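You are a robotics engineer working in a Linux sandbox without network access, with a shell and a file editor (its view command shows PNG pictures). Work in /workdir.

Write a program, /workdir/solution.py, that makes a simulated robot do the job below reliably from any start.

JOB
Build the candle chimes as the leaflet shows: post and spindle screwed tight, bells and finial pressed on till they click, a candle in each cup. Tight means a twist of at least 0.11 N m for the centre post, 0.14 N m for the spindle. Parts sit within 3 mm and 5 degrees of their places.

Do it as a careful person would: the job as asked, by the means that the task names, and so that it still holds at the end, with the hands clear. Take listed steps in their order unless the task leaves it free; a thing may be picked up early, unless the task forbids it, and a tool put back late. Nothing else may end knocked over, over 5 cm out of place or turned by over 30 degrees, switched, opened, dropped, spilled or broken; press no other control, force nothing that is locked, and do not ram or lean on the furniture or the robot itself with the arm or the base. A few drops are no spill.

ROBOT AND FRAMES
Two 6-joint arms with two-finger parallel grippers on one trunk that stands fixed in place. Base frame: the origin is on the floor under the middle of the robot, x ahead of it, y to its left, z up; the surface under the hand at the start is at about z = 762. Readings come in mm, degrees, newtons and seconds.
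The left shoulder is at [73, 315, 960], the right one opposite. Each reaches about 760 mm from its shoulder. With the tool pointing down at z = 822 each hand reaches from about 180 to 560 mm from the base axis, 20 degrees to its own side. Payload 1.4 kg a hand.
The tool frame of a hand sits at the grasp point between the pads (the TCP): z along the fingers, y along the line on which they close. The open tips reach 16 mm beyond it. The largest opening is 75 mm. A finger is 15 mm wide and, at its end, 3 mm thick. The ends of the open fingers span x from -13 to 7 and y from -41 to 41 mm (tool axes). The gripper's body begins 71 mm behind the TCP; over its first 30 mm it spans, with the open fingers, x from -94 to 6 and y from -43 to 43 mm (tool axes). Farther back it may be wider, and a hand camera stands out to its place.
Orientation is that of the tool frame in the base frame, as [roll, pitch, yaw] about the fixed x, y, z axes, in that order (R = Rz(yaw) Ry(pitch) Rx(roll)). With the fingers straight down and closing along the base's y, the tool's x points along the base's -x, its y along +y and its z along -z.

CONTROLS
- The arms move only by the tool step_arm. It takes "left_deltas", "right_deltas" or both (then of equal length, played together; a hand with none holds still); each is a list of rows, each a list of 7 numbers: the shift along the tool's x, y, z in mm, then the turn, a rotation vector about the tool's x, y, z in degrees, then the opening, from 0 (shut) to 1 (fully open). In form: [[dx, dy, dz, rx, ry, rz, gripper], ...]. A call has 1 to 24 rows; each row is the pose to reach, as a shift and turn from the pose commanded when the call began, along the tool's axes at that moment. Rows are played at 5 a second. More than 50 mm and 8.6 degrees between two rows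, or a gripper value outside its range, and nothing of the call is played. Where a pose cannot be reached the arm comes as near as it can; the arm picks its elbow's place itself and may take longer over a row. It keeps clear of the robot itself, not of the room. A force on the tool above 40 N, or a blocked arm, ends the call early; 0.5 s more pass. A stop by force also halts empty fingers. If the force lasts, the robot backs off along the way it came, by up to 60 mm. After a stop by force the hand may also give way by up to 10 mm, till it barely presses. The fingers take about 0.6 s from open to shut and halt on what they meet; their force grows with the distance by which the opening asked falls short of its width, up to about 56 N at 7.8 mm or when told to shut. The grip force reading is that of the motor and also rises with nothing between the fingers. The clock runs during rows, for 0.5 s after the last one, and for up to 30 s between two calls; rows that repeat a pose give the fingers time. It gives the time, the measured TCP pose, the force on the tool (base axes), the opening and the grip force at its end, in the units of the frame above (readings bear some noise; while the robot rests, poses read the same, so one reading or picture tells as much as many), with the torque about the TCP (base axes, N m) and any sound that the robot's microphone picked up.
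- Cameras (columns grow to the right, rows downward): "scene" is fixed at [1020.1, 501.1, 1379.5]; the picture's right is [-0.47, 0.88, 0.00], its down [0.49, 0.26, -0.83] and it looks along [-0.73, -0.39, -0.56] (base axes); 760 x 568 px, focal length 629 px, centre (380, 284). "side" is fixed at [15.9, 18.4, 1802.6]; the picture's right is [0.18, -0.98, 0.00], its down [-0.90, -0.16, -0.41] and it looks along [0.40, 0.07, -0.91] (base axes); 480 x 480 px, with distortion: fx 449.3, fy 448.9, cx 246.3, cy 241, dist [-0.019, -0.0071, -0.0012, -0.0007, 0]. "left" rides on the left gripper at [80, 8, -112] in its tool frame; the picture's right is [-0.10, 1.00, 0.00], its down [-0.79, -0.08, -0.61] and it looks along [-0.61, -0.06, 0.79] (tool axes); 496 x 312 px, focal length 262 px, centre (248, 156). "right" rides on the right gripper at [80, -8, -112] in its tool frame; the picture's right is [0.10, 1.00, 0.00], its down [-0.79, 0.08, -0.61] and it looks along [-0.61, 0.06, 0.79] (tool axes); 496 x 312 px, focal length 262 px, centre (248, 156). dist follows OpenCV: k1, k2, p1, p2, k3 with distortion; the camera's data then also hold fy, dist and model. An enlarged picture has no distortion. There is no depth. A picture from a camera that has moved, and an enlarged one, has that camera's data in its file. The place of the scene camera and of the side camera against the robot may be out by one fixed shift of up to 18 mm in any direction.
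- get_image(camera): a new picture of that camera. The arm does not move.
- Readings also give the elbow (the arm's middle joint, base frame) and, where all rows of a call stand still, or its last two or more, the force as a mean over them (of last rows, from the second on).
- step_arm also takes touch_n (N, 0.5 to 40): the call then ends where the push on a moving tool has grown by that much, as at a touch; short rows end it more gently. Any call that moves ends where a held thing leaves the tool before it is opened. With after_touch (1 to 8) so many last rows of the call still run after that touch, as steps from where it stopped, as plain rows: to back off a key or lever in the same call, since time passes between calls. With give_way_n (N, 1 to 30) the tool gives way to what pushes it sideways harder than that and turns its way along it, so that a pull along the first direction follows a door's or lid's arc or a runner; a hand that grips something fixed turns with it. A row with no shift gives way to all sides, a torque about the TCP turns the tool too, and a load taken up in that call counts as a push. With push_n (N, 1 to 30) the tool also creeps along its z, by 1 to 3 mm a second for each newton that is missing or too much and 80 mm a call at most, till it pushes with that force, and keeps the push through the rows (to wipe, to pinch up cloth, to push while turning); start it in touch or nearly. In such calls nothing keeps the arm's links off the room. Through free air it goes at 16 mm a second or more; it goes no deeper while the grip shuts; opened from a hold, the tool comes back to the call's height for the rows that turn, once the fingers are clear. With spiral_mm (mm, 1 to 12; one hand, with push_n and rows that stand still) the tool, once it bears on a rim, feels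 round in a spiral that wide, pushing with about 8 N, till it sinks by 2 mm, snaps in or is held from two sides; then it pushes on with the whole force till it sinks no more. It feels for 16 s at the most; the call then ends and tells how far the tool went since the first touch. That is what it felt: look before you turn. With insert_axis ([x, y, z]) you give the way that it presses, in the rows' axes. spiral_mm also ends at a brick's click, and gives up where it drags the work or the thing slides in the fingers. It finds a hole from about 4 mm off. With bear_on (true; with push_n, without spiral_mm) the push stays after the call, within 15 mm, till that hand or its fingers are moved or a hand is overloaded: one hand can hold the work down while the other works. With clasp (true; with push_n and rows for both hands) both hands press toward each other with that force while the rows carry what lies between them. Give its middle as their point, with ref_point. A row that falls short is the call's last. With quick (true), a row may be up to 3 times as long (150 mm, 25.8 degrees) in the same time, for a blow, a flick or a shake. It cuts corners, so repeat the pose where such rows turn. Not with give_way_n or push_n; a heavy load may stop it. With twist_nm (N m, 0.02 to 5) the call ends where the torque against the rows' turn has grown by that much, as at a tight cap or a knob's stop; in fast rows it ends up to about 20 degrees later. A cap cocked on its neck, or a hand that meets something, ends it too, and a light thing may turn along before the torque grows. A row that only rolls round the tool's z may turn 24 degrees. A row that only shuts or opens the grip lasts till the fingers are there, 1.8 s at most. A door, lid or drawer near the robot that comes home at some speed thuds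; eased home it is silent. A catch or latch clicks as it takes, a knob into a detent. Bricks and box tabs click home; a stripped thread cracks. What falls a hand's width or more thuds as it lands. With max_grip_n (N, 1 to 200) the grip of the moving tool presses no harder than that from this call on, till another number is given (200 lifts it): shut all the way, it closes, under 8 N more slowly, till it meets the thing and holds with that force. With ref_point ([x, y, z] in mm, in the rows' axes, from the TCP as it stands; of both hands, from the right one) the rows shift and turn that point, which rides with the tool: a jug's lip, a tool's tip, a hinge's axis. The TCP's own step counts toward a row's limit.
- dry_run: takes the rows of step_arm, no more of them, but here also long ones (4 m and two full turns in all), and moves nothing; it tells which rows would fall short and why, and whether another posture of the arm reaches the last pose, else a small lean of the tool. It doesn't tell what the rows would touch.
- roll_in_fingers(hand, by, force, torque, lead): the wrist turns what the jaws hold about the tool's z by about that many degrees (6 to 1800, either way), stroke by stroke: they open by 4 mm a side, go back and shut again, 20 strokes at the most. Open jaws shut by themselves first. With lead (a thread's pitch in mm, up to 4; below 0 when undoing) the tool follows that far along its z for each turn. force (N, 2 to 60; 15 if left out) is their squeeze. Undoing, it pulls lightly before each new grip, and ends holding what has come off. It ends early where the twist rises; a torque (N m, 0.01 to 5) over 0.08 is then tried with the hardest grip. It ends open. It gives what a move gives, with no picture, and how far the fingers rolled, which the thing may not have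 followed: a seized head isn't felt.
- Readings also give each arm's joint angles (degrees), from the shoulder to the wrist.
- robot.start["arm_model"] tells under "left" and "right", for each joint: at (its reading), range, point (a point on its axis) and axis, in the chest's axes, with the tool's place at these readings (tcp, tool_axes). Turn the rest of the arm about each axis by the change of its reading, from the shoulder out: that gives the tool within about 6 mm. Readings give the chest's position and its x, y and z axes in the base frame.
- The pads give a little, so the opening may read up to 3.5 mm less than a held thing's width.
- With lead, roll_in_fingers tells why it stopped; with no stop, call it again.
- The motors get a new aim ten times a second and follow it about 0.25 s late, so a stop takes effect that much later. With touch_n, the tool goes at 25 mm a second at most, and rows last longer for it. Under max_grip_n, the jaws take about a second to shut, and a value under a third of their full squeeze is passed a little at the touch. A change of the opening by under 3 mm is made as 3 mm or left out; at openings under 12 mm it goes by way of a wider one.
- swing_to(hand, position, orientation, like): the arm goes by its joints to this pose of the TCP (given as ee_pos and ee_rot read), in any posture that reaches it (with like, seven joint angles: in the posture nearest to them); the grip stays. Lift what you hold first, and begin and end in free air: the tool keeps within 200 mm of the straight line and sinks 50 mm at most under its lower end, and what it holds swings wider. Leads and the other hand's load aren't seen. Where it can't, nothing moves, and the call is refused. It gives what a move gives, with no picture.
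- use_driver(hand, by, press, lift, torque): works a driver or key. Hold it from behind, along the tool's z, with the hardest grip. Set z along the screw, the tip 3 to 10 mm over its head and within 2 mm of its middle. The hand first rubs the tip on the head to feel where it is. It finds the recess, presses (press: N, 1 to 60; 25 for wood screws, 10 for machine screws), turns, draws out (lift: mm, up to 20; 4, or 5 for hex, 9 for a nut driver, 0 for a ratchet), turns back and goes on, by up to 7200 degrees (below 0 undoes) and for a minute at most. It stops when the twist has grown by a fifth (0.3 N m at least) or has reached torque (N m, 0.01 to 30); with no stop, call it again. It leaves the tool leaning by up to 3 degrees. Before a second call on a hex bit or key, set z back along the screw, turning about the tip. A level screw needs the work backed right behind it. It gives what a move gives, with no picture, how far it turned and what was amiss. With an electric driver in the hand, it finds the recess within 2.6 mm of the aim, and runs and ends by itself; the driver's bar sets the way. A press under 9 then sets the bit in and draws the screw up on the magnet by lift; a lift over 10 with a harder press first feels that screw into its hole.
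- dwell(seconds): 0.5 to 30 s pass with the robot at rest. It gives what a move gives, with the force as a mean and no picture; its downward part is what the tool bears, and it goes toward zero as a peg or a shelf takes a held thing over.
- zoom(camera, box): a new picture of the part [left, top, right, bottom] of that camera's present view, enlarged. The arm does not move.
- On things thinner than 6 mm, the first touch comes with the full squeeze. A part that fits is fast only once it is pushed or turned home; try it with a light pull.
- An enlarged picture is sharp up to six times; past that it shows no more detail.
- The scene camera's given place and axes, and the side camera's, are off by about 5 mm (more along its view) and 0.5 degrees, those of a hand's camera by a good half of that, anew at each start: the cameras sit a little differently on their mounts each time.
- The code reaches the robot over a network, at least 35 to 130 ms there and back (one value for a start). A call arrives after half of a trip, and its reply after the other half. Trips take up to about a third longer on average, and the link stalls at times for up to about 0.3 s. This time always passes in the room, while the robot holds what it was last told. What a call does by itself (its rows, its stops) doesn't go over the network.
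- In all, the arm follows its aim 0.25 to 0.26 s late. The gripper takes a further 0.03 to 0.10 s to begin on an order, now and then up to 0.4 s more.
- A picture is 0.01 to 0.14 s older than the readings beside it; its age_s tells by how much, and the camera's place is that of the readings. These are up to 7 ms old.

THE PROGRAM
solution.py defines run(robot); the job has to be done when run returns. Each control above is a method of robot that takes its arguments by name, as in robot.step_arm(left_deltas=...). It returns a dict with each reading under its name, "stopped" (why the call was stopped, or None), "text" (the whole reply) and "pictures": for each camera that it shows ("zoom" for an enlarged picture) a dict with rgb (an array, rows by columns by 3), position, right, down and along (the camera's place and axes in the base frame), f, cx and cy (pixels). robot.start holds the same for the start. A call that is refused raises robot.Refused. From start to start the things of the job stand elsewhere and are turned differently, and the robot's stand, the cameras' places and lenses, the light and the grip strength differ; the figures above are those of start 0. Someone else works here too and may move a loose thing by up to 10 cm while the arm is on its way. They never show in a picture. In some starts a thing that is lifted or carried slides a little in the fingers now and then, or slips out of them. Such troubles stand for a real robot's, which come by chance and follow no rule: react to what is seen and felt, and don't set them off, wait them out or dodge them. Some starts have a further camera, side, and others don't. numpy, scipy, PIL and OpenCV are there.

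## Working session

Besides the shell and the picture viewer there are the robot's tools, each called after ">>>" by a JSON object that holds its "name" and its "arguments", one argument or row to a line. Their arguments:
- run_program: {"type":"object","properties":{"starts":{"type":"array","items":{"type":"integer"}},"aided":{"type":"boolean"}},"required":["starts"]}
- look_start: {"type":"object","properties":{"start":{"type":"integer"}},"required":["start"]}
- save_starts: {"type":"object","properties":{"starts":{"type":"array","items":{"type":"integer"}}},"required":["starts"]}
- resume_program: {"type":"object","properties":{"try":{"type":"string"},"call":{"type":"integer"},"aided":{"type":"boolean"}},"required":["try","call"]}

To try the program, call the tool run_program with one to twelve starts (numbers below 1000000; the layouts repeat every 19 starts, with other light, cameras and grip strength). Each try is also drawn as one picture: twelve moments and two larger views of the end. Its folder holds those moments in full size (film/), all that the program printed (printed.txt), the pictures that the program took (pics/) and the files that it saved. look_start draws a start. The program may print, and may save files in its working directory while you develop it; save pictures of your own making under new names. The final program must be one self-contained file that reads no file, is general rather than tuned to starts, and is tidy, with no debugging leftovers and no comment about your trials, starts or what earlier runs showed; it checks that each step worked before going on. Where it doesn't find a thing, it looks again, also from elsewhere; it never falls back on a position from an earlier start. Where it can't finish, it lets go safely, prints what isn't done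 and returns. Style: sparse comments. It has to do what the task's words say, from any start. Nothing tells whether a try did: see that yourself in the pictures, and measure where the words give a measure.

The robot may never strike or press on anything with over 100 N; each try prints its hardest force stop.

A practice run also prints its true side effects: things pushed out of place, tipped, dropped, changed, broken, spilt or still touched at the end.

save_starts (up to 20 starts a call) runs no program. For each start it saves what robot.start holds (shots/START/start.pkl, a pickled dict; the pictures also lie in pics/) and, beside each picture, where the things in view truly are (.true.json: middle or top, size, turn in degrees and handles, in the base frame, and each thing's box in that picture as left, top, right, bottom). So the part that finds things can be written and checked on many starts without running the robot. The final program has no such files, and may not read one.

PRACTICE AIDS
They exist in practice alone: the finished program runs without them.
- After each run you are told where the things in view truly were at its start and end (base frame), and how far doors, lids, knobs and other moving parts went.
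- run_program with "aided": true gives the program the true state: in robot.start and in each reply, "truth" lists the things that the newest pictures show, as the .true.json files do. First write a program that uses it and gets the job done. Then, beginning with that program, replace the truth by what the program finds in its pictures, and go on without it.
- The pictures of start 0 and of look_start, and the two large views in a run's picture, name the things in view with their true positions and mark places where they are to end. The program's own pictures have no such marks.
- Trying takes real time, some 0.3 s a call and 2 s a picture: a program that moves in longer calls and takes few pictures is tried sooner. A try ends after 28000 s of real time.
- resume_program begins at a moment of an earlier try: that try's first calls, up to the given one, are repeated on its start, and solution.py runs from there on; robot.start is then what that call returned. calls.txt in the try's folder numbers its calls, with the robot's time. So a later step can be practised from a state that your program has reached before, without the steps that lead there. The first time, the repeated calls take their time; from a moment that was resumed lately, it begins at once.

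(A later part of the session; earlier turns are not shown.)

```bash
cd /workdir && cat src/job.py
```

```text
Fit = collections.namedtuple("Fit", "holder landing home depth over play")
FITS = dict(post=Fit("base", 26.0, 22.0, 7.2, 7.2, 0.2), candle=Fit("base", 10.0, 10.0, 17.5, 17.5, 1.2),
            arm=Fit("post", 115.2, 115.2, 21.8, 21.8, 0.4), spindle=Fit("post", 133.0, 127.0, 4.0, 4.0, 0.2),
            bell=Fit("arm", 8.0, 7.0, 9.0, 18.4, 0.5), wheel=Fit("spindle", 8.0, 8.0, 22.0, 72.0, 1.0),
            finial=Fit("wheel", 79.2, 78.2, 9.8, 9.8, 0.5))
TORQUES = dict(post=0.5, spindle=0.37)
Step = collections.namedtuple("Step", "text action part spot", defaults=[(0, 0)])


def turning_grip(part, yaw, pitch):
    """The tool's pose on an upright part that is to be turned, with the fingertips well clear of what is under it."""
    return pose(part.world()[:3, 3] + UP * 2.5) @ grip_on(part.name, yaw, pitch)


class Job(Handler):
    """Builds the chimes."""

    def __init__(self, robot):
        super().__init__(robot)
        self.done, self.cups = set(), {}

    def holder(self, part):
        return self.named(FITS[part.name].holder)[0]

    def hover(self, arm, holder, local, height):
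        """Line the held part up at this height over its seat, which is at local in the holder's frame."""
        part = arm.held
        for _ in range(7):
            self.belief.loosen(part, doubt([0.2, 0, 0.2], [0, 0.3, 0]), arm.tool() @ pose(PAD))
            supports = self.watch(arm, [part, holder], self.things)
            if supports[1] == 0 and not any(self.watch(arm, [holder])):
                raise Lost(holder)
            if not supports[0] and not self.look(arm.name, [part])[0]:
                self.refit(arm)
            seen = offset(part, holder, local)
            for _ in range(5):
                now = offset(part, holder, local)
                if np.hypot(*now[:2, 3]) < 0.7 and tilt(now) < 1.0 and -1.2 < now[2, 3] - height < 2.5:
                    break
                above = height + 0.25 * max(0.0, now[2, 3] - height - 4)
                self.line(arm, shifted(self.aim(arm, holder.world() @ local), UP * above), step=5, rest=0)
            if np.hypot(*seen[:2, 3]) < 1.6 and tilt(seen) < 1.6 and seen[2, 3] < height + 5:
                break

    def enter(self, arm, holder, local):
        """Lower the held part onto its seat; where it stands on the rim, try again a little aside."""
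        part, depth = arm.held, FITS[arm.held.name].depth
        for attempt in range(9):
            aside = shifted(local, level(137.5 * attempt) * 0.55 * np.sqrt(max(0, attempt - 1)))
            self.hover(arm, holder, aside, depth + 3.5)
            self.sink(arm, holder, aside)
            self.watch(arm, [part, holder])
            left = offset(part, holder, local)[2, 3]
            if left < min(depth / 2, 3.0):
                return
            self.line(arm, shifted(arm.tool(), UP * (depth + 4 - left)), step=3, rest=0)
        raise Slipped(f"the {part.name} would not go on")

    def bring(self, part, spot, yaws=range(0, 360, 20)):
        """Fetch the part and lower it onto its holder at this spot. Gives the hand that holds it there."""
        fit, holder = FITS[part.name], self.holder(part)

        def seats():
            return spun(holder.world() @ pose([*spot, fit.landing]), yaws)

        arm = self.take(part, seats(), fit.over + 16)
        best = self.best_seat(arm, part, inv(part.T), seats(), fit.over + 6)
        if best is None:
            raise Trouble(f"the {part.name} lies badly in the hand")
        local = inv(holder.world()) @ best[1]
        self.haunts[part].append((holder, local))
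        self.travel(arm, shifted(best[1] @ inv(part.T), UP * (fit.over + 16)))
        self.enter(arm, holder, local)
        return arm

    def leave(self, arm, spot, height):
        """Let go of the part on its holder, and see that it stays there."""
        part, holder = arm.held, self.holder(arm.held)
        self.release(arm, holder, doubt([1, 1, 1.5], [2, 2, 3]))
        self.verify(arm, part, spot, height)

    def verify(self, arm, part, spot, height):
        holder, play, local = self.holder(part), FITS[part.name].play, pose([*spot, height])
        for again in (False, True):
            if again:
                self.back_off(arm)
                self.visit(arm, part.middle(), 0, 25)
                self.belief.loosen(part, doubt(2, 2), pose(part.middle()))
            seen, off = self.watch(arm, [part, holder], self.things)[0], offset(part, holder, local)
            if seen and np.hypot(*off[:2, 3]) < 3.5 and abs(off[2, 3]) < 2.5 and tilt(off) < 5:
                self.belief.tie(part, holder, local, [play, play, 0.5, 2 * play, 2 * play, np.inf])
                self.haunts[part] = [(holder, part.T)]
                return
        raise Trouble(f"the {part.name} doesn't sit right") if seen else Lost(part)

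    def place(self, part, spot, yaws=range(0, 360, 20)):
        if not self.sits(part, spot):
            self.leave(self.bring(part, spot, yaws), spot, FITS[part.name].home)

    def hold_options(self, part, grips):
        T = part.world()
        return [Option(score + 3 * min(26, arm.most_push(arm.solve(T @ G), T[:3, 3])), arm, G, [(T @ G, headroom(part, G))])
                for arm in self.arms for score, G in self.picks(arm, part, grips)]

    def regrip(self, part, grips):
        """Take hold of a part on its holder, as steeply as can be. Gives the hand, or None if there is no room."""
        best = self.choose(self.hold_options, part, grips)
        if best:
            self.grasp(best.arm, part, best.grip)
        return best and best.arm

    def lean(self, part):
        """Measure by how much a part that sits loosely on its holder leans."""
        pivot = apply(part.world(), UP * FITS["wheel"].over * (part.name == "wheel"))
        self.belief.loosen(part, doubt([0.3, 0.3, 0], [2, 2, 0]), pose(pivot))
        for camera in self.fixed:
            if self.seen_share(camera, part) > 0.6:
                self.look(camera, self.family(part))
        return tilt(part.world())

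    def straighten(self, part, spot, most, grips):
        """While a part leans by more than this, ease it off its seat and set it down upright."""
        holder, seat = self.holder(part), pose([*spot, FITS[part.name].home])
        for _ in range(3):
            arm = self.lean(part) > most and self.regrip(part, grips)
            if not arm:
                return
            with contextlib.suppress(Trouble):
                self.settle(arm, shifted(self.aim(arm, holder.world() @ seat), UP * 5))
                self.watch(arm, [self.base])
                self.settle(arm, shifted(self.aim(arm, holder.world() @ seat), UP * 5))
                self.sink(arm, holder, seat)
            self.leave(arm, spot, seat[2, 3])

    def turn_of(self, part):
        """By how much the bell arm is turned from midway between the candles."""
        return wrap(heading((inv(self.base.world()) @ part.world())[:3, 0]), 90)

    def measure_turn(self, part):
        """Measure that turn anew, however far the base or the arm may have turned."""
        arm = self.arms[int(part.middle()[1] < 0)]
        self.visit(arm, part.middle() - UP * 30, 0, 25)
        self.watch(arm, [self.base])
        view = self.shoot(arm.name, [self.base, part], 25)
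        if not view or not self.spin_to_fit(view, self.base, [self.base, *self.cups], 40):
            raise Lost(self.base)
        if not self.spin_to_fit(view, part, [part], 88):
            raise Lost(part)
        self.second_look([self.base, part])
        return self.turn_of(part)

    def true_up(self, part):
        """While the bell arm lies askew, turn it back by a peg."""
        grips = [(peg @ grip_on("peg", yaw, pitch), pitch) for peg in PEGS for yaw in range(0, 360, 30) for pitch in (5, 25, 45)]
        for _ in range(3):
            angle = self.measure_turn(part)
            best = abs(angle) > 2.2 and self.choose(self.hold_options, part, grips)
            if not best:
                return
            self.approach(best.arm, part, best.grip)
            self.jaws(best.arm, 0, rest=3, max_grip_n=12)
            self.swing(best.arm, part, -angle)
            self.jaws(best.arm, 36, rest=3)
            part.T = part.T @ pose(R=yaw_rot(-angle))
            self.rise(best.arm, headroom(part, best.grip))

    def hands_free(self):
        return not any(arm.held for arm in self.arms)

    def draw_out(self):
        """What lies too near the stand for a proper grip is drawn out before the candles are in the way."""
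        for part in [thing for thing in self.things if thing.parent is None and lying(thing) and thing.middle()[0] < 230]:
            grips = grips_for(part)
            if not any(self.picks(arm, part, grips) for arm in self.arms):
                self.move(part, [(0.0, arm, G) for arm in self.arms for G, _ in grips[:3:2]])

    def place_candle(self, part, cup):
        if self.hands_free():
            self.draw_out()
        self.place(part, cup)
        self.cups[part] = cup
        self.straighten(part, cup, 2.0, grips_for(part))

    def place_arm(self, part, spot):
        """The arm lies midway between the candles."""
        self.place(part, spot, heading((inv(self.holder(part).world()) @ self.base.world())[:3, 0]) + np.arange(0, 360, 90))

    def place_post(self, part, spot):
        self.start_thread(part, spot)
        self.screw(part)

    def place_spindle(self, part, spot):
        """The bell arm is free to turn till the spindle clamps it."""
        bar = self.named("arm")[0]
        self.start_thread(part, spot)
        for riders in [[bar]] * 4 + [[]]:
            self.true_up(bar)
            if self.screw(part, riders):
                break
        if abs(self.measure_turn(bar)) > 5:
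            print("The bell arm has been clamped askew.")

    def place_wheel(self, part, spot):
        """Once the wheel is on, it bars the way to the candles."""
        if self.hands_free():
            for candle in self.cups:
                self.belief.loosen(candle, doubt([0.3, 0.3, 0], [2, 2, 0]))
            for arm in self.arms:
                if self.visit(arm, self.base.middle() + UP * 40, 0, 25):
                    self.look(arm.name, [self.base, *self.cups])
            for candle, cup in self.cups.items():
                self.straighten(candle, cup, 2.0, grips_for(candle))
        self.place(part, spot)

    def bear(self, arm, part, newtons, home):
        """Push straight down on the part; the joints stay near home, their angles before the push."""
        goal = 0.3 * home + 0.7 * arm.q + newtons * arm.bend(arm.q, part.world()[:3, 3])
        return self.command(arm, list(np.linspace(arm.aimed, goal, 4)[1:]) + [goal])

    def swing(self, arm, part, angle, newtons=0.0, lift=0.0, **options):
        """Turn the tool about the part's axis by this angle, pushing down or lifted; gives why it stopped short."""
        start, axis = shifted(arm.tool(), UP * lift), part.world()[:3, 3]
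        steps = np.linspace(0, angle, int(abs(angle) / 7.8) + 2)[1:]
        path = [arm.solve(turned_about(start, axis, UP * np.radians(a)), -4) for a in steps]
        path = list(itertools.takewhile(lambda q: q is not None, path))
        return self.play(arm, path, rest=0, push=newtons and (newtons, axis), **options) if path else "out of reach"

    def start_thread(self, part, spot):
        if self.sits(part, spot):
            return
        arm = self.bring(part, spot)
        cloud, turn = self.cloud(arm), 0
        while turn < 48:
            q = arm.solve(turned_about(arm.tool(), part.world()[:3, 3], -UP * np.radians(turn + 8)), 4)
            if q is None or arm.clearance(q, arm.opening + 16, cloud) < 5 or not self.allowed(arm, q):
                break
            turn += 8
        self.swing(arm, part, -turn, twist_nm=0.2)
        self.leave(arm, spot, FITS[part.name].landing)

    def arc(self, arm, part, pitch):
        """The widest range of headings through which the open hand can turn about an upright part."""
        cloud, width = self.cloud(arm, alone=True), GRIPS[part.name].width
        runs = [[]]
        for yaw in self.azimuth(arm, part.middle()) + np.arange(-104, 105, 8):
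            q = arm.solve(turning_grip(part, yaw, pitch), 7)
            if q is not None and arm.clearance(q, width + 18, cloud) > 3.5:
                runs[-1].append(yaw)
            else:
                runs.append([])
        return max(runs, key=len)

    def station(self, part):
        """Bring a hand down around a part that is to be turned. Gives the hand, its lean and the headings it can turn through."""
        arcs = [(arm, pitch, self.arc(arm, part, pitch)) for arm in self.arms for pitch in GRIPS[part.name].leans]
        arm, pitch, arc = max(arcs, key=lambda option: min(len(option[2]), 23) - abs(option[1]) / 10)
        self.park(self.other(arm))
        for end in (0, -1):
            while len(arc) > 4 and not self.allowed(arm, arm.solve(shifted(turning_grip(part, arc[end], pitch), -UP * 12), -30)):
                arc.pop(end)
        if len(arc) < 5:
            raise Trouble(f"no room to turn the {part.name}")
        arc = arc[(len(arc) - 23) // 2:][:23] if len(arc) > 23 else arc
        self.approach(arm, part, inv(part.world()) @ turning_grip(part, arc[len(arc) // 2], pitch))
        return arm, pitch, arc

    def tighten(self, arm, part, room):
        """Push down, so that the base can't turn along, and turn on by degrees. Tells whether the twist was reached."""
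        self.jaws(arm, 0, rest=2, max_grip_n=200)
        start, home, axis, torque = arm.tool(), arm.q, part.world()[:3, 3], TORQUES[part.name]
        newtons, angle = min(12.0, 0.85 * arm.most_push(home, axis)), 0.0
        for share in (0.35, 0.7, 1):
            self.bear(arm, part, newtons * share, home)
        while angle < room and arm.torque[2] < torque:
            angle += 1.0 if arm.torque[2] > 0.18 else 2.5
            q = arm.solve(turned_about(start, axis, -UP * np.radians(angle)), -4)
            if q is None or self.command(arm, [q + newtons * arm.bend(q, axis)] * 2):
                break
        tight = arm.torque[2] >= torque
        self.bear(arm, part, newtons / 2, arm.q)
        return tight

    def screw(self, part, riders=()):
        """Turn the part down stroke by stroke. Tells whether it got tight; it breaks off if a rider has been turned."""
        (arm, pitch, arc), pair, tight = self.station(part), [part, self.holder(part)], False

        def facing():
            return arc[0] + wrap(heading(arm.tool()[:3, 1]) - 90 - arc[0] - 90) + 90

        for _ in range(int(3000 / (arc[-1] - arc[0] - 10)) + 3):
            self.swing(arm, part, arc[-1] - facing(), lift=turning_grip(part, 0, pitch)[2, 3] + 1 - arm.tool()[2, 3])
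            supports = self.look(arm.name, [*pair, *riders], self.things)
            if not any(supports[:2]) and not any(self.second_look(pair)):
                raise Lost(part)
            if any((support or 0) < 0.55 or abs(self.turn_of(rider)) > 3 for rider, support in zip(riders, supports[2:])):
                break
            self.settle(arm, turning_grip(part, facing(), pitch), 1.0, 3)
            self.close(arm, part, 25)
            self.bear(arm, part, 4, arm.q)
            stop = self.swing(arm, part, arc[0] + 8 - facing(), 4, twist_nm=0.18)
            tight = stop and self.tighten(arm, part, min(28, facing() - arc[0]))
            self.bear(arm, part, 0, arm.q)
            self.jaws(arm, GRIPS[part.name].width + 20, rest=2)
            self.belief.loosen(part, doubt([0, 0, 0.5], [0, 0, 20]))
            self.belief.loosen(self.base, doubt([2, 2, 0], [0, 0, 7]) if stop else doubt([1, 1, 0], [0, 0, 1.5]))
            if tight:
                break
        else:
            raise Trouble(f"the {part.name} doesn't get tight")
        self.rise(arm, headroom(part, inv(part.world()) @ arm.tool()))
        if tight:
            self.watch(arm, [self.base], self.things)
            self.verify(arm, part, (0, 0), FITS[part.name].home)
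        return tight

    def press(self, part, spot):
        """Press the part till it clicks, with a steep grip; the wrist is too soft for any other."""
        arm = next((arm for arm in self.arms if arm.held is part), None)
        if arm and arm.most_push(arm.q, part.world()[:3, 3]) < 20:
            self.leave(arm, spot, FITS[part.name].landing)
            arm = None
        arm = arm or self.regrip(part, grips_for(part))
        if arm is None:
            raise Trouble(f"no way to press the {part.name}")
        home, most, newtons = arm.q, min(31.0, arm.most_push(arm.q, part.world()[:3, 3])), 0.0
        with contextlib.suppress(Slipped):
            while newtons < most and not self.clicked():
                newtons = min(most, newtons + (4 if newtons < 12 else 2.5))
                if self.bear(arm, part, newtons, home) or arm.tool(home)[2, 3] - arm.tool()[2, 3] > 12:
                    newtons = 0.0
                    break
            for share in (0.6, 0.3, 0):
                self.bear(arm, part, newtons * share, home)
        self.leave(arm, spot, FITS[part.name].home)
        if not self.clicked():
            raise Trouble(f"the {part.name} didn't click")

    def clicked(self):
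        return any("snap" in sound or "click" in sound for sound in self.sounds)

    def press_on(self, part, spot):
        if not self.sits(part, spot):
            self.sounds.clear()
            self.bring(part, spot)
        self.press(part, spot)

    def crown(self, part, spot):
        """The press may leave the wheel askew on its point; it is righted by the finial."""
        self.press_on(part, spot)
        self.straighten(part.parent, spot, 2.2, [(part.T @ G, awkward) for G, awkward in grips_for(part)])

    def sits(self, part, spot):
        """Whether the part is on its holder, if not yet home."""
        if part.parent is not self.holder(part):
            return False
        off = offset(part, part.parent, pose([*spot, FITS[part.name].landing]))
        return np.hypot(*off[:2, 3]) < 3.5 and off[2, 3] < 2.5 and tilt(off) < 8

    def recover(self, trouble):
        """Back away upward, and find again what has slipped or been moved."""
        lost = [trouble.part] if isinstance(trouble, Lost) else []
        for arm in self.arms:
            with contextlib.suppress(Trouble):
                self.command(arm, [arm.q] * 3)
            arm.held_at = arm.opening
            if arm.held and arm.opening < 2.5:
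                self.belief.hand_over(arm.held, None)
                lost.append(arm.held)
                arm.held = None
            if arm.held is None and arm.opening < 36:
                self.jaws(arm, 36, rest=2)
            unknown = arm.held and isinstance(trouble, Slipped) and not self.refit(arm)
            self.back_off(arm)
            if unknown:
                self.put_aside(arm)
        self.floor = TALLEST
        try:
            near = next((part.middle() for part in lost), self.base.middle()) * [1, 1, 0] + UP * TABLE
            for part in lost:
                self.trace(part)
            self.search(near, True)
        finally:
            self.floor = 0.0

    def trace(self, part):
        """Look for a lost part where it was last set or taken; else forget it, or what has been moved with it."""
        root = part.chain()[-1]
        if root is not part and not self.stays(root):
            return self.forget(root)
        for (holder, local), twist in itertools.product(self.haunts[part][::-1][:2], TWISTS.get(part.name, [0])):
            self.belief.put(part, local @ pose(R=yaw_rot(twist)), doubt([1.5, 1.5, 2], [3, 3, 4]), holder)
            if self.stays(part):
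                return None
        self.belief.hand_over(part, None)
        self.done.discard(part)
        return self.forget(part)

    def stays(self, part):
        arm = self.arms[int(part.middle()[1] < 0)]
        self.visit(arm, part.middle(), 0, 15)
        return any(support and support > 0.55 for support in self.watch(arm, self.family(part)[:3]))

    def steps(self):
        """The leaflet's steps, in its order. A candle is set toward the outer side of its cup, where it stands truest."""
        post, arm, spindle, wheel, finial = (self.named(name)[0] for name in ("post", "arm", "spindle", "wheel", "finial"))
        cups = [level(45 + 90 * k)[:2] * (CUP_RADIUS + 1.1) for k in range(4)]
        cups.sort(key=lambda cup: -np.linalg.norm(apply(self.base.world(), [*cup, 0]) - self.rack.middle() + [150, 0, 0]))
        candles = [Step(f"candle {k + 1} in its cup", self.place_candle, candle, cups[k])
                   for k, candle in enumerate(self.named("candle"))]
        bells = [Step(f"bell {k + 1} pressed on", self.press_on, bell, ((1 - 2 * k) * PEG_RADIUS, 0))
                 for k, bell in enumerate(self.named("bell"))]
        return [Step("post screwed tight", self.place_post, post), *candles, Step("bell arm on the post", self.place_arm, arm),
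                Step("spindle screwed tight", self.place_spindle, spindle), *bells,
                Step("vane wheel on the spindle", self.place_wheel, wheel), Step("finial pressed on", self.crown, finial)]

    def perform(self, step):
        for arm in self.arms:
            if arm.held not in (None, step.part):
                self.put_aside(arm)
        step.action(step.part, step.spot)
        self.done.add(step.part)
        self.doubted.clear()

    def inspect(self):
        """A last look, with the hands clear, that nothing has been knocked out of its place."""
        for arm in self.arms:
            self.park(arm)
        self.review()
        for candle in self.named("candle"):
            if self.lean(candle) > 4.5:
                self.done.discard(candle)
                raise Trouble("a candle leans")

    def build(self, steps):
        """Do the first step that isn't done, till none is left."""
        trouble, troubles = None, collections.Counter()
        while True:
            try:
                if trouble:
                    self.recover(trouble)
                    trouble = None
                left = [step for step in steps if step.part not in self.done]
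                if not left:
                    return self.inspect()
                self.perform(left[0])
            except (Trouble, ValueError) as new:
                trouble = new
                troubles[len(self.done)] += 1
                if isinstance(new, Missing) or troubles[len(self.done)] > 8:
                    raise

    def withdraw(self):
        for arm in self.arms:
            if arm.held:
                with contextlib.suppress(Trouble):
                    self.put_aside(arm)
            arm.held = None
            with contextlib.suppress(Trouble):
                self.jaws(arm, max(arm.opening, 36), rest=2)
                self.back_off(arm)
                self.park(arm)


def run(robot):
    job, steps = Job(robot), None
    try:
        job.survey()
        steps = job.steps()
        job.build(steps)
    except (Trouble, ValueError) as trouble:
        left = ", ".join(step.text for step in steps if step.part not in job.done) if steps else "all of it"
        print(f"Stopped, because {trouble}. Not done: {left or 'the last check'}.")
    job.withdraw()
```

```bash
cd /workdir && ls runs | tail -9 && grep -n "STEP\|hover\|sunk\|TROUBLE\|STOPPED" runs/040_start130/log.txt | sed -n '/spindle/,/bell 1/p' | head -60 | cut -c1-200; cat dev.py
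```

```text
039_start115
040_start119
040_start121
040_start123
040_start127
040_start130
040_start131
040_start133
040_start134
572:STEP 6 spindle screwed tight 
618: hover -0.8,0.3,5.5 tilt 0.3 yaw -2 
623: sunk 0.9,0.3,1.1 tilt 1.1 yaw -2 
634: hover -2.2,0.7,0.7 tilt 1.5 yaw -4 
637: sunk -1.4,1.2,-0.6 tilt 0.2 yaw -3 
676: hover -2.9,2.0,0.5 tilt 1.5 yaw -24 
679: sunk 0.4,1.1,0.4 tilt 0.4 yaw -23 
927:STEP 7 bell 1 pressed on 
1071:STEP 9 vane wheel on the spindle 
1113: sunk 0.2,-0.3,-1.1 tilt 0.1 yaw 101 
1163: hover -0.4,-0.2,24.8 tilt 0.2 yaw 0 
1174: sunk 0.8,-0.9,-0.1 tilt 0.7 yaw 0 
1184:STEP 10 finial pressed on 
1219: sunk -0.1,0.7,-1.0 tilt 0.6 yaw 0 
1267: hover -0.8,0.3,11.6 tilt 0.5 yaw -0 
1274: sunk 1.2,0.2,0.1 tilt 0.9 yaw -0 
1348: sunk 0.5,0.8,0.3 tilt 0.2 yaw -140 
import pickle as _pk, sys as _sys, types as _ty, os as _os, time as _time, traceback as _tb
np.set_printoptions(suppress=True,linewidth=200,precision=1)
_LOG=open('log.txt','w')
_OPEN=[None]
def say(*a,key=None):
    if key is None or key!=_OPEN[0]: print(file=_LOG); key and print(key,end=' ',file=_LOG)
    _OPEN[0]=key; print(*a,end=' ',file=_LOG,flush=True)
_DUMP=open('calls.pkl','wb'); _N=[0]; _T=[0.]
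def _short(a): return ' '.join(('%s=%s'%(k[:6],v) if not k.endswith('deltas') else '%s%d %.1fmm %.1fd g%.0f'%(k[0].upper(),len(v),np.linalg.norm(v[-1][:3]),np.linalg.norm(v[-1][3:6]),75*v[-1][6])) for k,v in a.items() if k not in('box','insert_axis','position','orientation','like') and v is not None)
_call=Cell.call
def _c(s,name,**a):
    try: r=_call(s,name,**a)
    except Trouble as e: say('  REFUSED',name,e); raise
    _N[0]+=1
    if 'truth' in r: s.truth=r['truth']
    if name not in('zoom','get_image'): _pk.dump((_N[0],name,a,{k:v for k,v in r.items() if k not in('pictures','truth')}),_DUMP); _DUMP.flush()
    if name=='dry_run':
        if 'fall short' in r['text']: say('  #%d dry_run'%_N[0],r['text'][:260].replace('\n',' '))
    elif name not in('zoom','get_image'):
        h=[x for x in s.arms if x.name+'_deltas' in a or a.get('hand')==x.name]
        x=h[0] if h else s.arms[1]; _T[0]=r['time_s']
        std={'stops so far','time_s','stopped','text','pictures','truth','chest position','chest axes'}
        extra={k:v for k,v in r.items() if k not in std and not k.startswith('stopped') and not k.startswith(('left_','right_')) and 'joints allow' not in k}
        say('  #%d t%.0f %s > %.1f %.1f %.1f F%.0f,%.0f,%.0f M%.2f op%.1f sq%.0f %s %s'%(_N[0],r['time_s'],_short(a),*x.tool()[:3,3],*x.force,x.torque[2],x.opening,x.squeeze,(r['stopped'] or '').replace('stopped in ','').replace(' hand)',')')[:90],extra or ''))
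    return r
Cell.call=_c
_reg=register
def register(belief,view,body,bodies):
    before=inv(view.camera.world())@body.world(); t=_reg(belief,view,body,bodies)
    if not hasattr(view,'im'):
        view.im=np.ascontiguousarray(view.rgb[...,::-1]).copy(); view.n=_N[0]; view.k=0
    if t is not None:
        uv=view.pixels(apply(body.world(),t.local))[0]
        for p,k,o in zip(uv,t.agreement(),t.outer):
            c=((0,255,0) if o else (255,255,0)) if k>.4 else ((0,0,255) if o else (255,0,255))
            cv2.circle(view.im,tuple(np.round(p*8).astype(int)),6,c,-1,cv2.LINE_AA,3)
        d=gap(before,inv(view.camera.world())@body.world())
        view.k+=1; cv2.putText(view.im,'%s %.2f s%.1f'%(body.name,t.support(),t.surprise),(2,11*view.k),0,.38,(255,0,0))
        say('%s %.0f%s/%.1f'%(body.name[:4],100*t.support(),'!%.0f'%t.surprise if t.surprise>3 else '',d[0]),key='   @%d %s:'%(view.n,view.camera.name))
    cv2.imwrite('v%04d_%s.jpg'%(view.n,view.camera.name),view.im,[1,88])
    return t
def _wrap(cls,name,before=None,after=None):
    f=getattr(cls,name)
    def g(s,*a,**k):
        if before: before(s,*a,**k)
        t=_time.process_time(); r=f(s,*a,**k)
        if after: after(s,r,_time.process_time()-t,*a,**k)
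        return r
    setattr(cls,name,g)
def _gd(G):
    z=G[:3,2]; return 'lean %.0f toward %.0f'%(180-tilt(G),heading(G[:3,1])-90)
def _off(T): return '%.1f,%.1f,%.1f tilt %.1f yaw %.0f'%(*T[:3,3],tilt(T),heading(T[:3,0]))
_wrap(Chart,'guesses',after=lambda s,r,t,fam,*a: say(' guess %s %s cpu%.1f'%(fam[0].name,'%.2f at %s'%(r[0][0],r[0][1][:3,3]) if r else None,t)))
_wrap(Finder,'confirm',after=lambda s,r,t,ch,p,*a: say(' confirm',p.name,r,p.middle() if r else ''))
_wrap(Finder,'chart',after=lambda s,r,t,c: (say(' chart',c,'@%d'%_N[0]),cv2.imwrite('c%04d_%s.jpg'%(_N[0],c),r.view.rgb[...,::-1],[1,90])))
_wrap(Cell,'route',after=lambda s,r,t,a,g,m,*x: (r is None or len(r)>2 or t>1) and say(' route',a.name,r and len(r),'cpu%.1f'%t))
_wrap(Job,'lean',after=lambda s,r,t,p: say(' LEAN',p.name,'%.1f'%r))
_wrap(Finder,'sweep',before=lambda s,t: say('SWEEP',t))
_wrap(Handler,'choose',after=lambda s,r,t,*o: say(' OPTION cpu%.0f:'%t,r and '%.0f %s %s'%(r[0],r[1].name,[(_gd(T),T[:3,3]) for T,_ in r.stops])))
for _n in('take','grasp','move','put_aside','release','check','approach'): _wrap(Handler,_n,before=lambda s,*a,_n=_n,**k: say('-- %s'%_n,*[x.name for x in a if hasattr(x,'name')]))
for _n in('enter','start_thread','screw','press','stays','tighten','true_up','trace','inspect'): _wrap(Job,_n,before=lambda s,*a,_n=_n,**k: say('-- %s'%_n,*[x.name for x in a if hasattr(x,'name')]))
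_wrap(Handler,'lift',after=lambda s,r,t,a,p,G: say(' in hand',_off(G@p.T)))
_wrap(Handler,'refit',after=lambda s,r,t,a: say(' REFIT',r,a.held.name,'pad in part %s cpu%.1f'%(apply(inv(a.held.T),PAD),t),'lean %.0f'%(180-tilt(inv(a.held.T)))))
_wrap(Job,'hover',after=lambda s,r,t,a,h,l,z: say(' hover',_off(offset(a.held,h,l))))
_wrap(Handler,'sink',after=lambda s,r,t,a,h,l: say(' sunk',_off(offset(a.held,h,l))))
_wrap(Job,'tighten',after=lambda s,r,t,*a: say(' tight',r))
_wrap(Job,'verify',after=lambda s,r,t,a,p,spot,z: say(' VERIFIED',p.name,_off(offset(p,s.holder(p),pose([*spot,z])))))
_wrap(Job,'recover',before=lambda s,e: say('TROUBLE',repr(e),'t%.0f #%d'%(_T[0],_N[0]),' <'.join('%s:%d'%(f.name,f.lineno) for f in _tb.extract_tb(e.__traceback__)[::-1] if f.name!='g')))
_NAMES={'chime base':'base','centre post':'post','bell arm':'arm','vane wheel':'wheel','spindle':'spindle','flame finial':'finial','bell':'bell','chime candle':'candle','candle rack':'rack','leaflet':'leaflet'}
def tell(s,names=None):
    for o in getattr(s,'truth',None) or []:
        n=_NAMES.get(o['name'])
        if n and (names is None or n in names): say('%s %d,%d,%d y%d t%d f%d;'%(n,*o['centre'],o['yaw'],o['tilt'],o['foot_top_z'][0]),key='    TRUE')
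def state(s):
    for p in s.things: say('%s %d,%d,%d y%d t%d;'%(p.name,*p.middle(),heading(p.world()[:3,0]),tilt(p.world())),key='BELIEF')
_mod=_ty.ModuleType('devmod'); _sys.modules['devmod']=_mod
def _register_types():
    for k,v in list(globals().items()):
        if isinstance(v,type) and v.__module__ in(__name__,'builtins','devmod') and v.__qualname__==k and k[0]!='_':
            try: v.__module__='devmod'; setattr(_mod,k,v)
            except TypeError: pass
def checkpoint(s,tag,extra=None):
    _register_types()
    r=s.robot; s.robot=None; fr=s.frames; s.frames={k:copy.copy(v) for k,v in fr.items()}
    for v in s.frames.values(): v.rgb=v.colour=v.tint=None
    _pk.dump((_N[0],s,extra),open('ck_%s.pkl'%tag,'wb')); s.robot=r; s.frames=fr; say('CHECKPOINT',tag,'call',_N[0],'t%.0f cpu%.0f'%(_T[0],_time.process_time()))
def resume(robot,path):
    _register_types()
    _N[0],s,extra=_pk.load(open(path,'rb')); s.robot=robot; s.shapes=make_shapes()
    for b in s.parts: b.shape=s.shapes[b.name]
    s.stand.shape=Shape(20).box(*STAND, DARK, False).box((-40, -40, 858), (40, 40, 1500), DARK, False); vars(s).setdefault('cups',{}); 'area' in vars(s) or setattr(s,'area',list(itertools.product(range(290,520,35),np.arange(*s.span,35)))); [vars(a).setdefault('refused',[]) for a in s.arms]
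    if 'left_ee_pos' in robot.start:
        for a in s.arms: a.read(robot.start)
    return s,extra
RESUME=None; NO_SIDE=lambda st: False; UNTIL=99; HOOK=None; _STEPS=[]; _SEEN=set()
class _Enough(Exception): pass
def _before(s,st):
    k=[x.text for x in _STEPS].index(st.text)
    if k not in _SEEN: _SEEN.add(k); state(s); checkpoint(s,str(k),(k,[x.spot for x in _STEPS]))
    if k>=UNTIL: raise _Enough()
    say('STEP',k,st.text)
_wrap(Job,'perform',before=_before)
def run(robot):
    try:
        if RESUME:
            job,(k0,spots)=resume(robot,RESUME)
        else:
            if NO_SIDE(robot.start): robot.start['pictures'].pop('side',None); say('NO SIDE')
            job=Job(robot); job.survey(); spots=None
        _STEPS[:]=job.steps()
        if spots is not None: _STEPS[:]=[st._replace(spot=c) for st,c in zip(_STEPS,spots)]
        if HOOK: HOOK(job)
        job.build(_STEPS)
        say('DONE'); state(job)
    except _Enough: pass
    except Trouble as e:
        say('STOPPED',repr(e),_tb.format_exc()); print('stopped',e)
    except Exception:
        say('CRASH',_tb.format_exc()); print('crash',_tb.format_exc()[-300:]); return
    job.withdraw(); import resource; say('END t%.0f cpu%.0f MB%d'%(_T[0],_time.process_time(),resource.getrusage(0).ru_maxrss/1024))
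_wrap(Job,'verify',after=lambda s,r,t,a,p,spot,z: tell(s,[p.name]))
_wrap(Job,'recover',after=lambda s,r,t,e: (tell(s),state(s)))
_wrap(Job,'measure_turn',after=lambda s,r,t,p: (say(' ASKEW %.1f'%r),tell(s,['arm','base'])))
_wrap(Finder,'spin_to_fit',after=lambda s,r,t,v,b,*a: say(' spin',b.name,r,'yaw %.1f cpu%.1f'%(heading(b.world()[:3,0]),t)))
```

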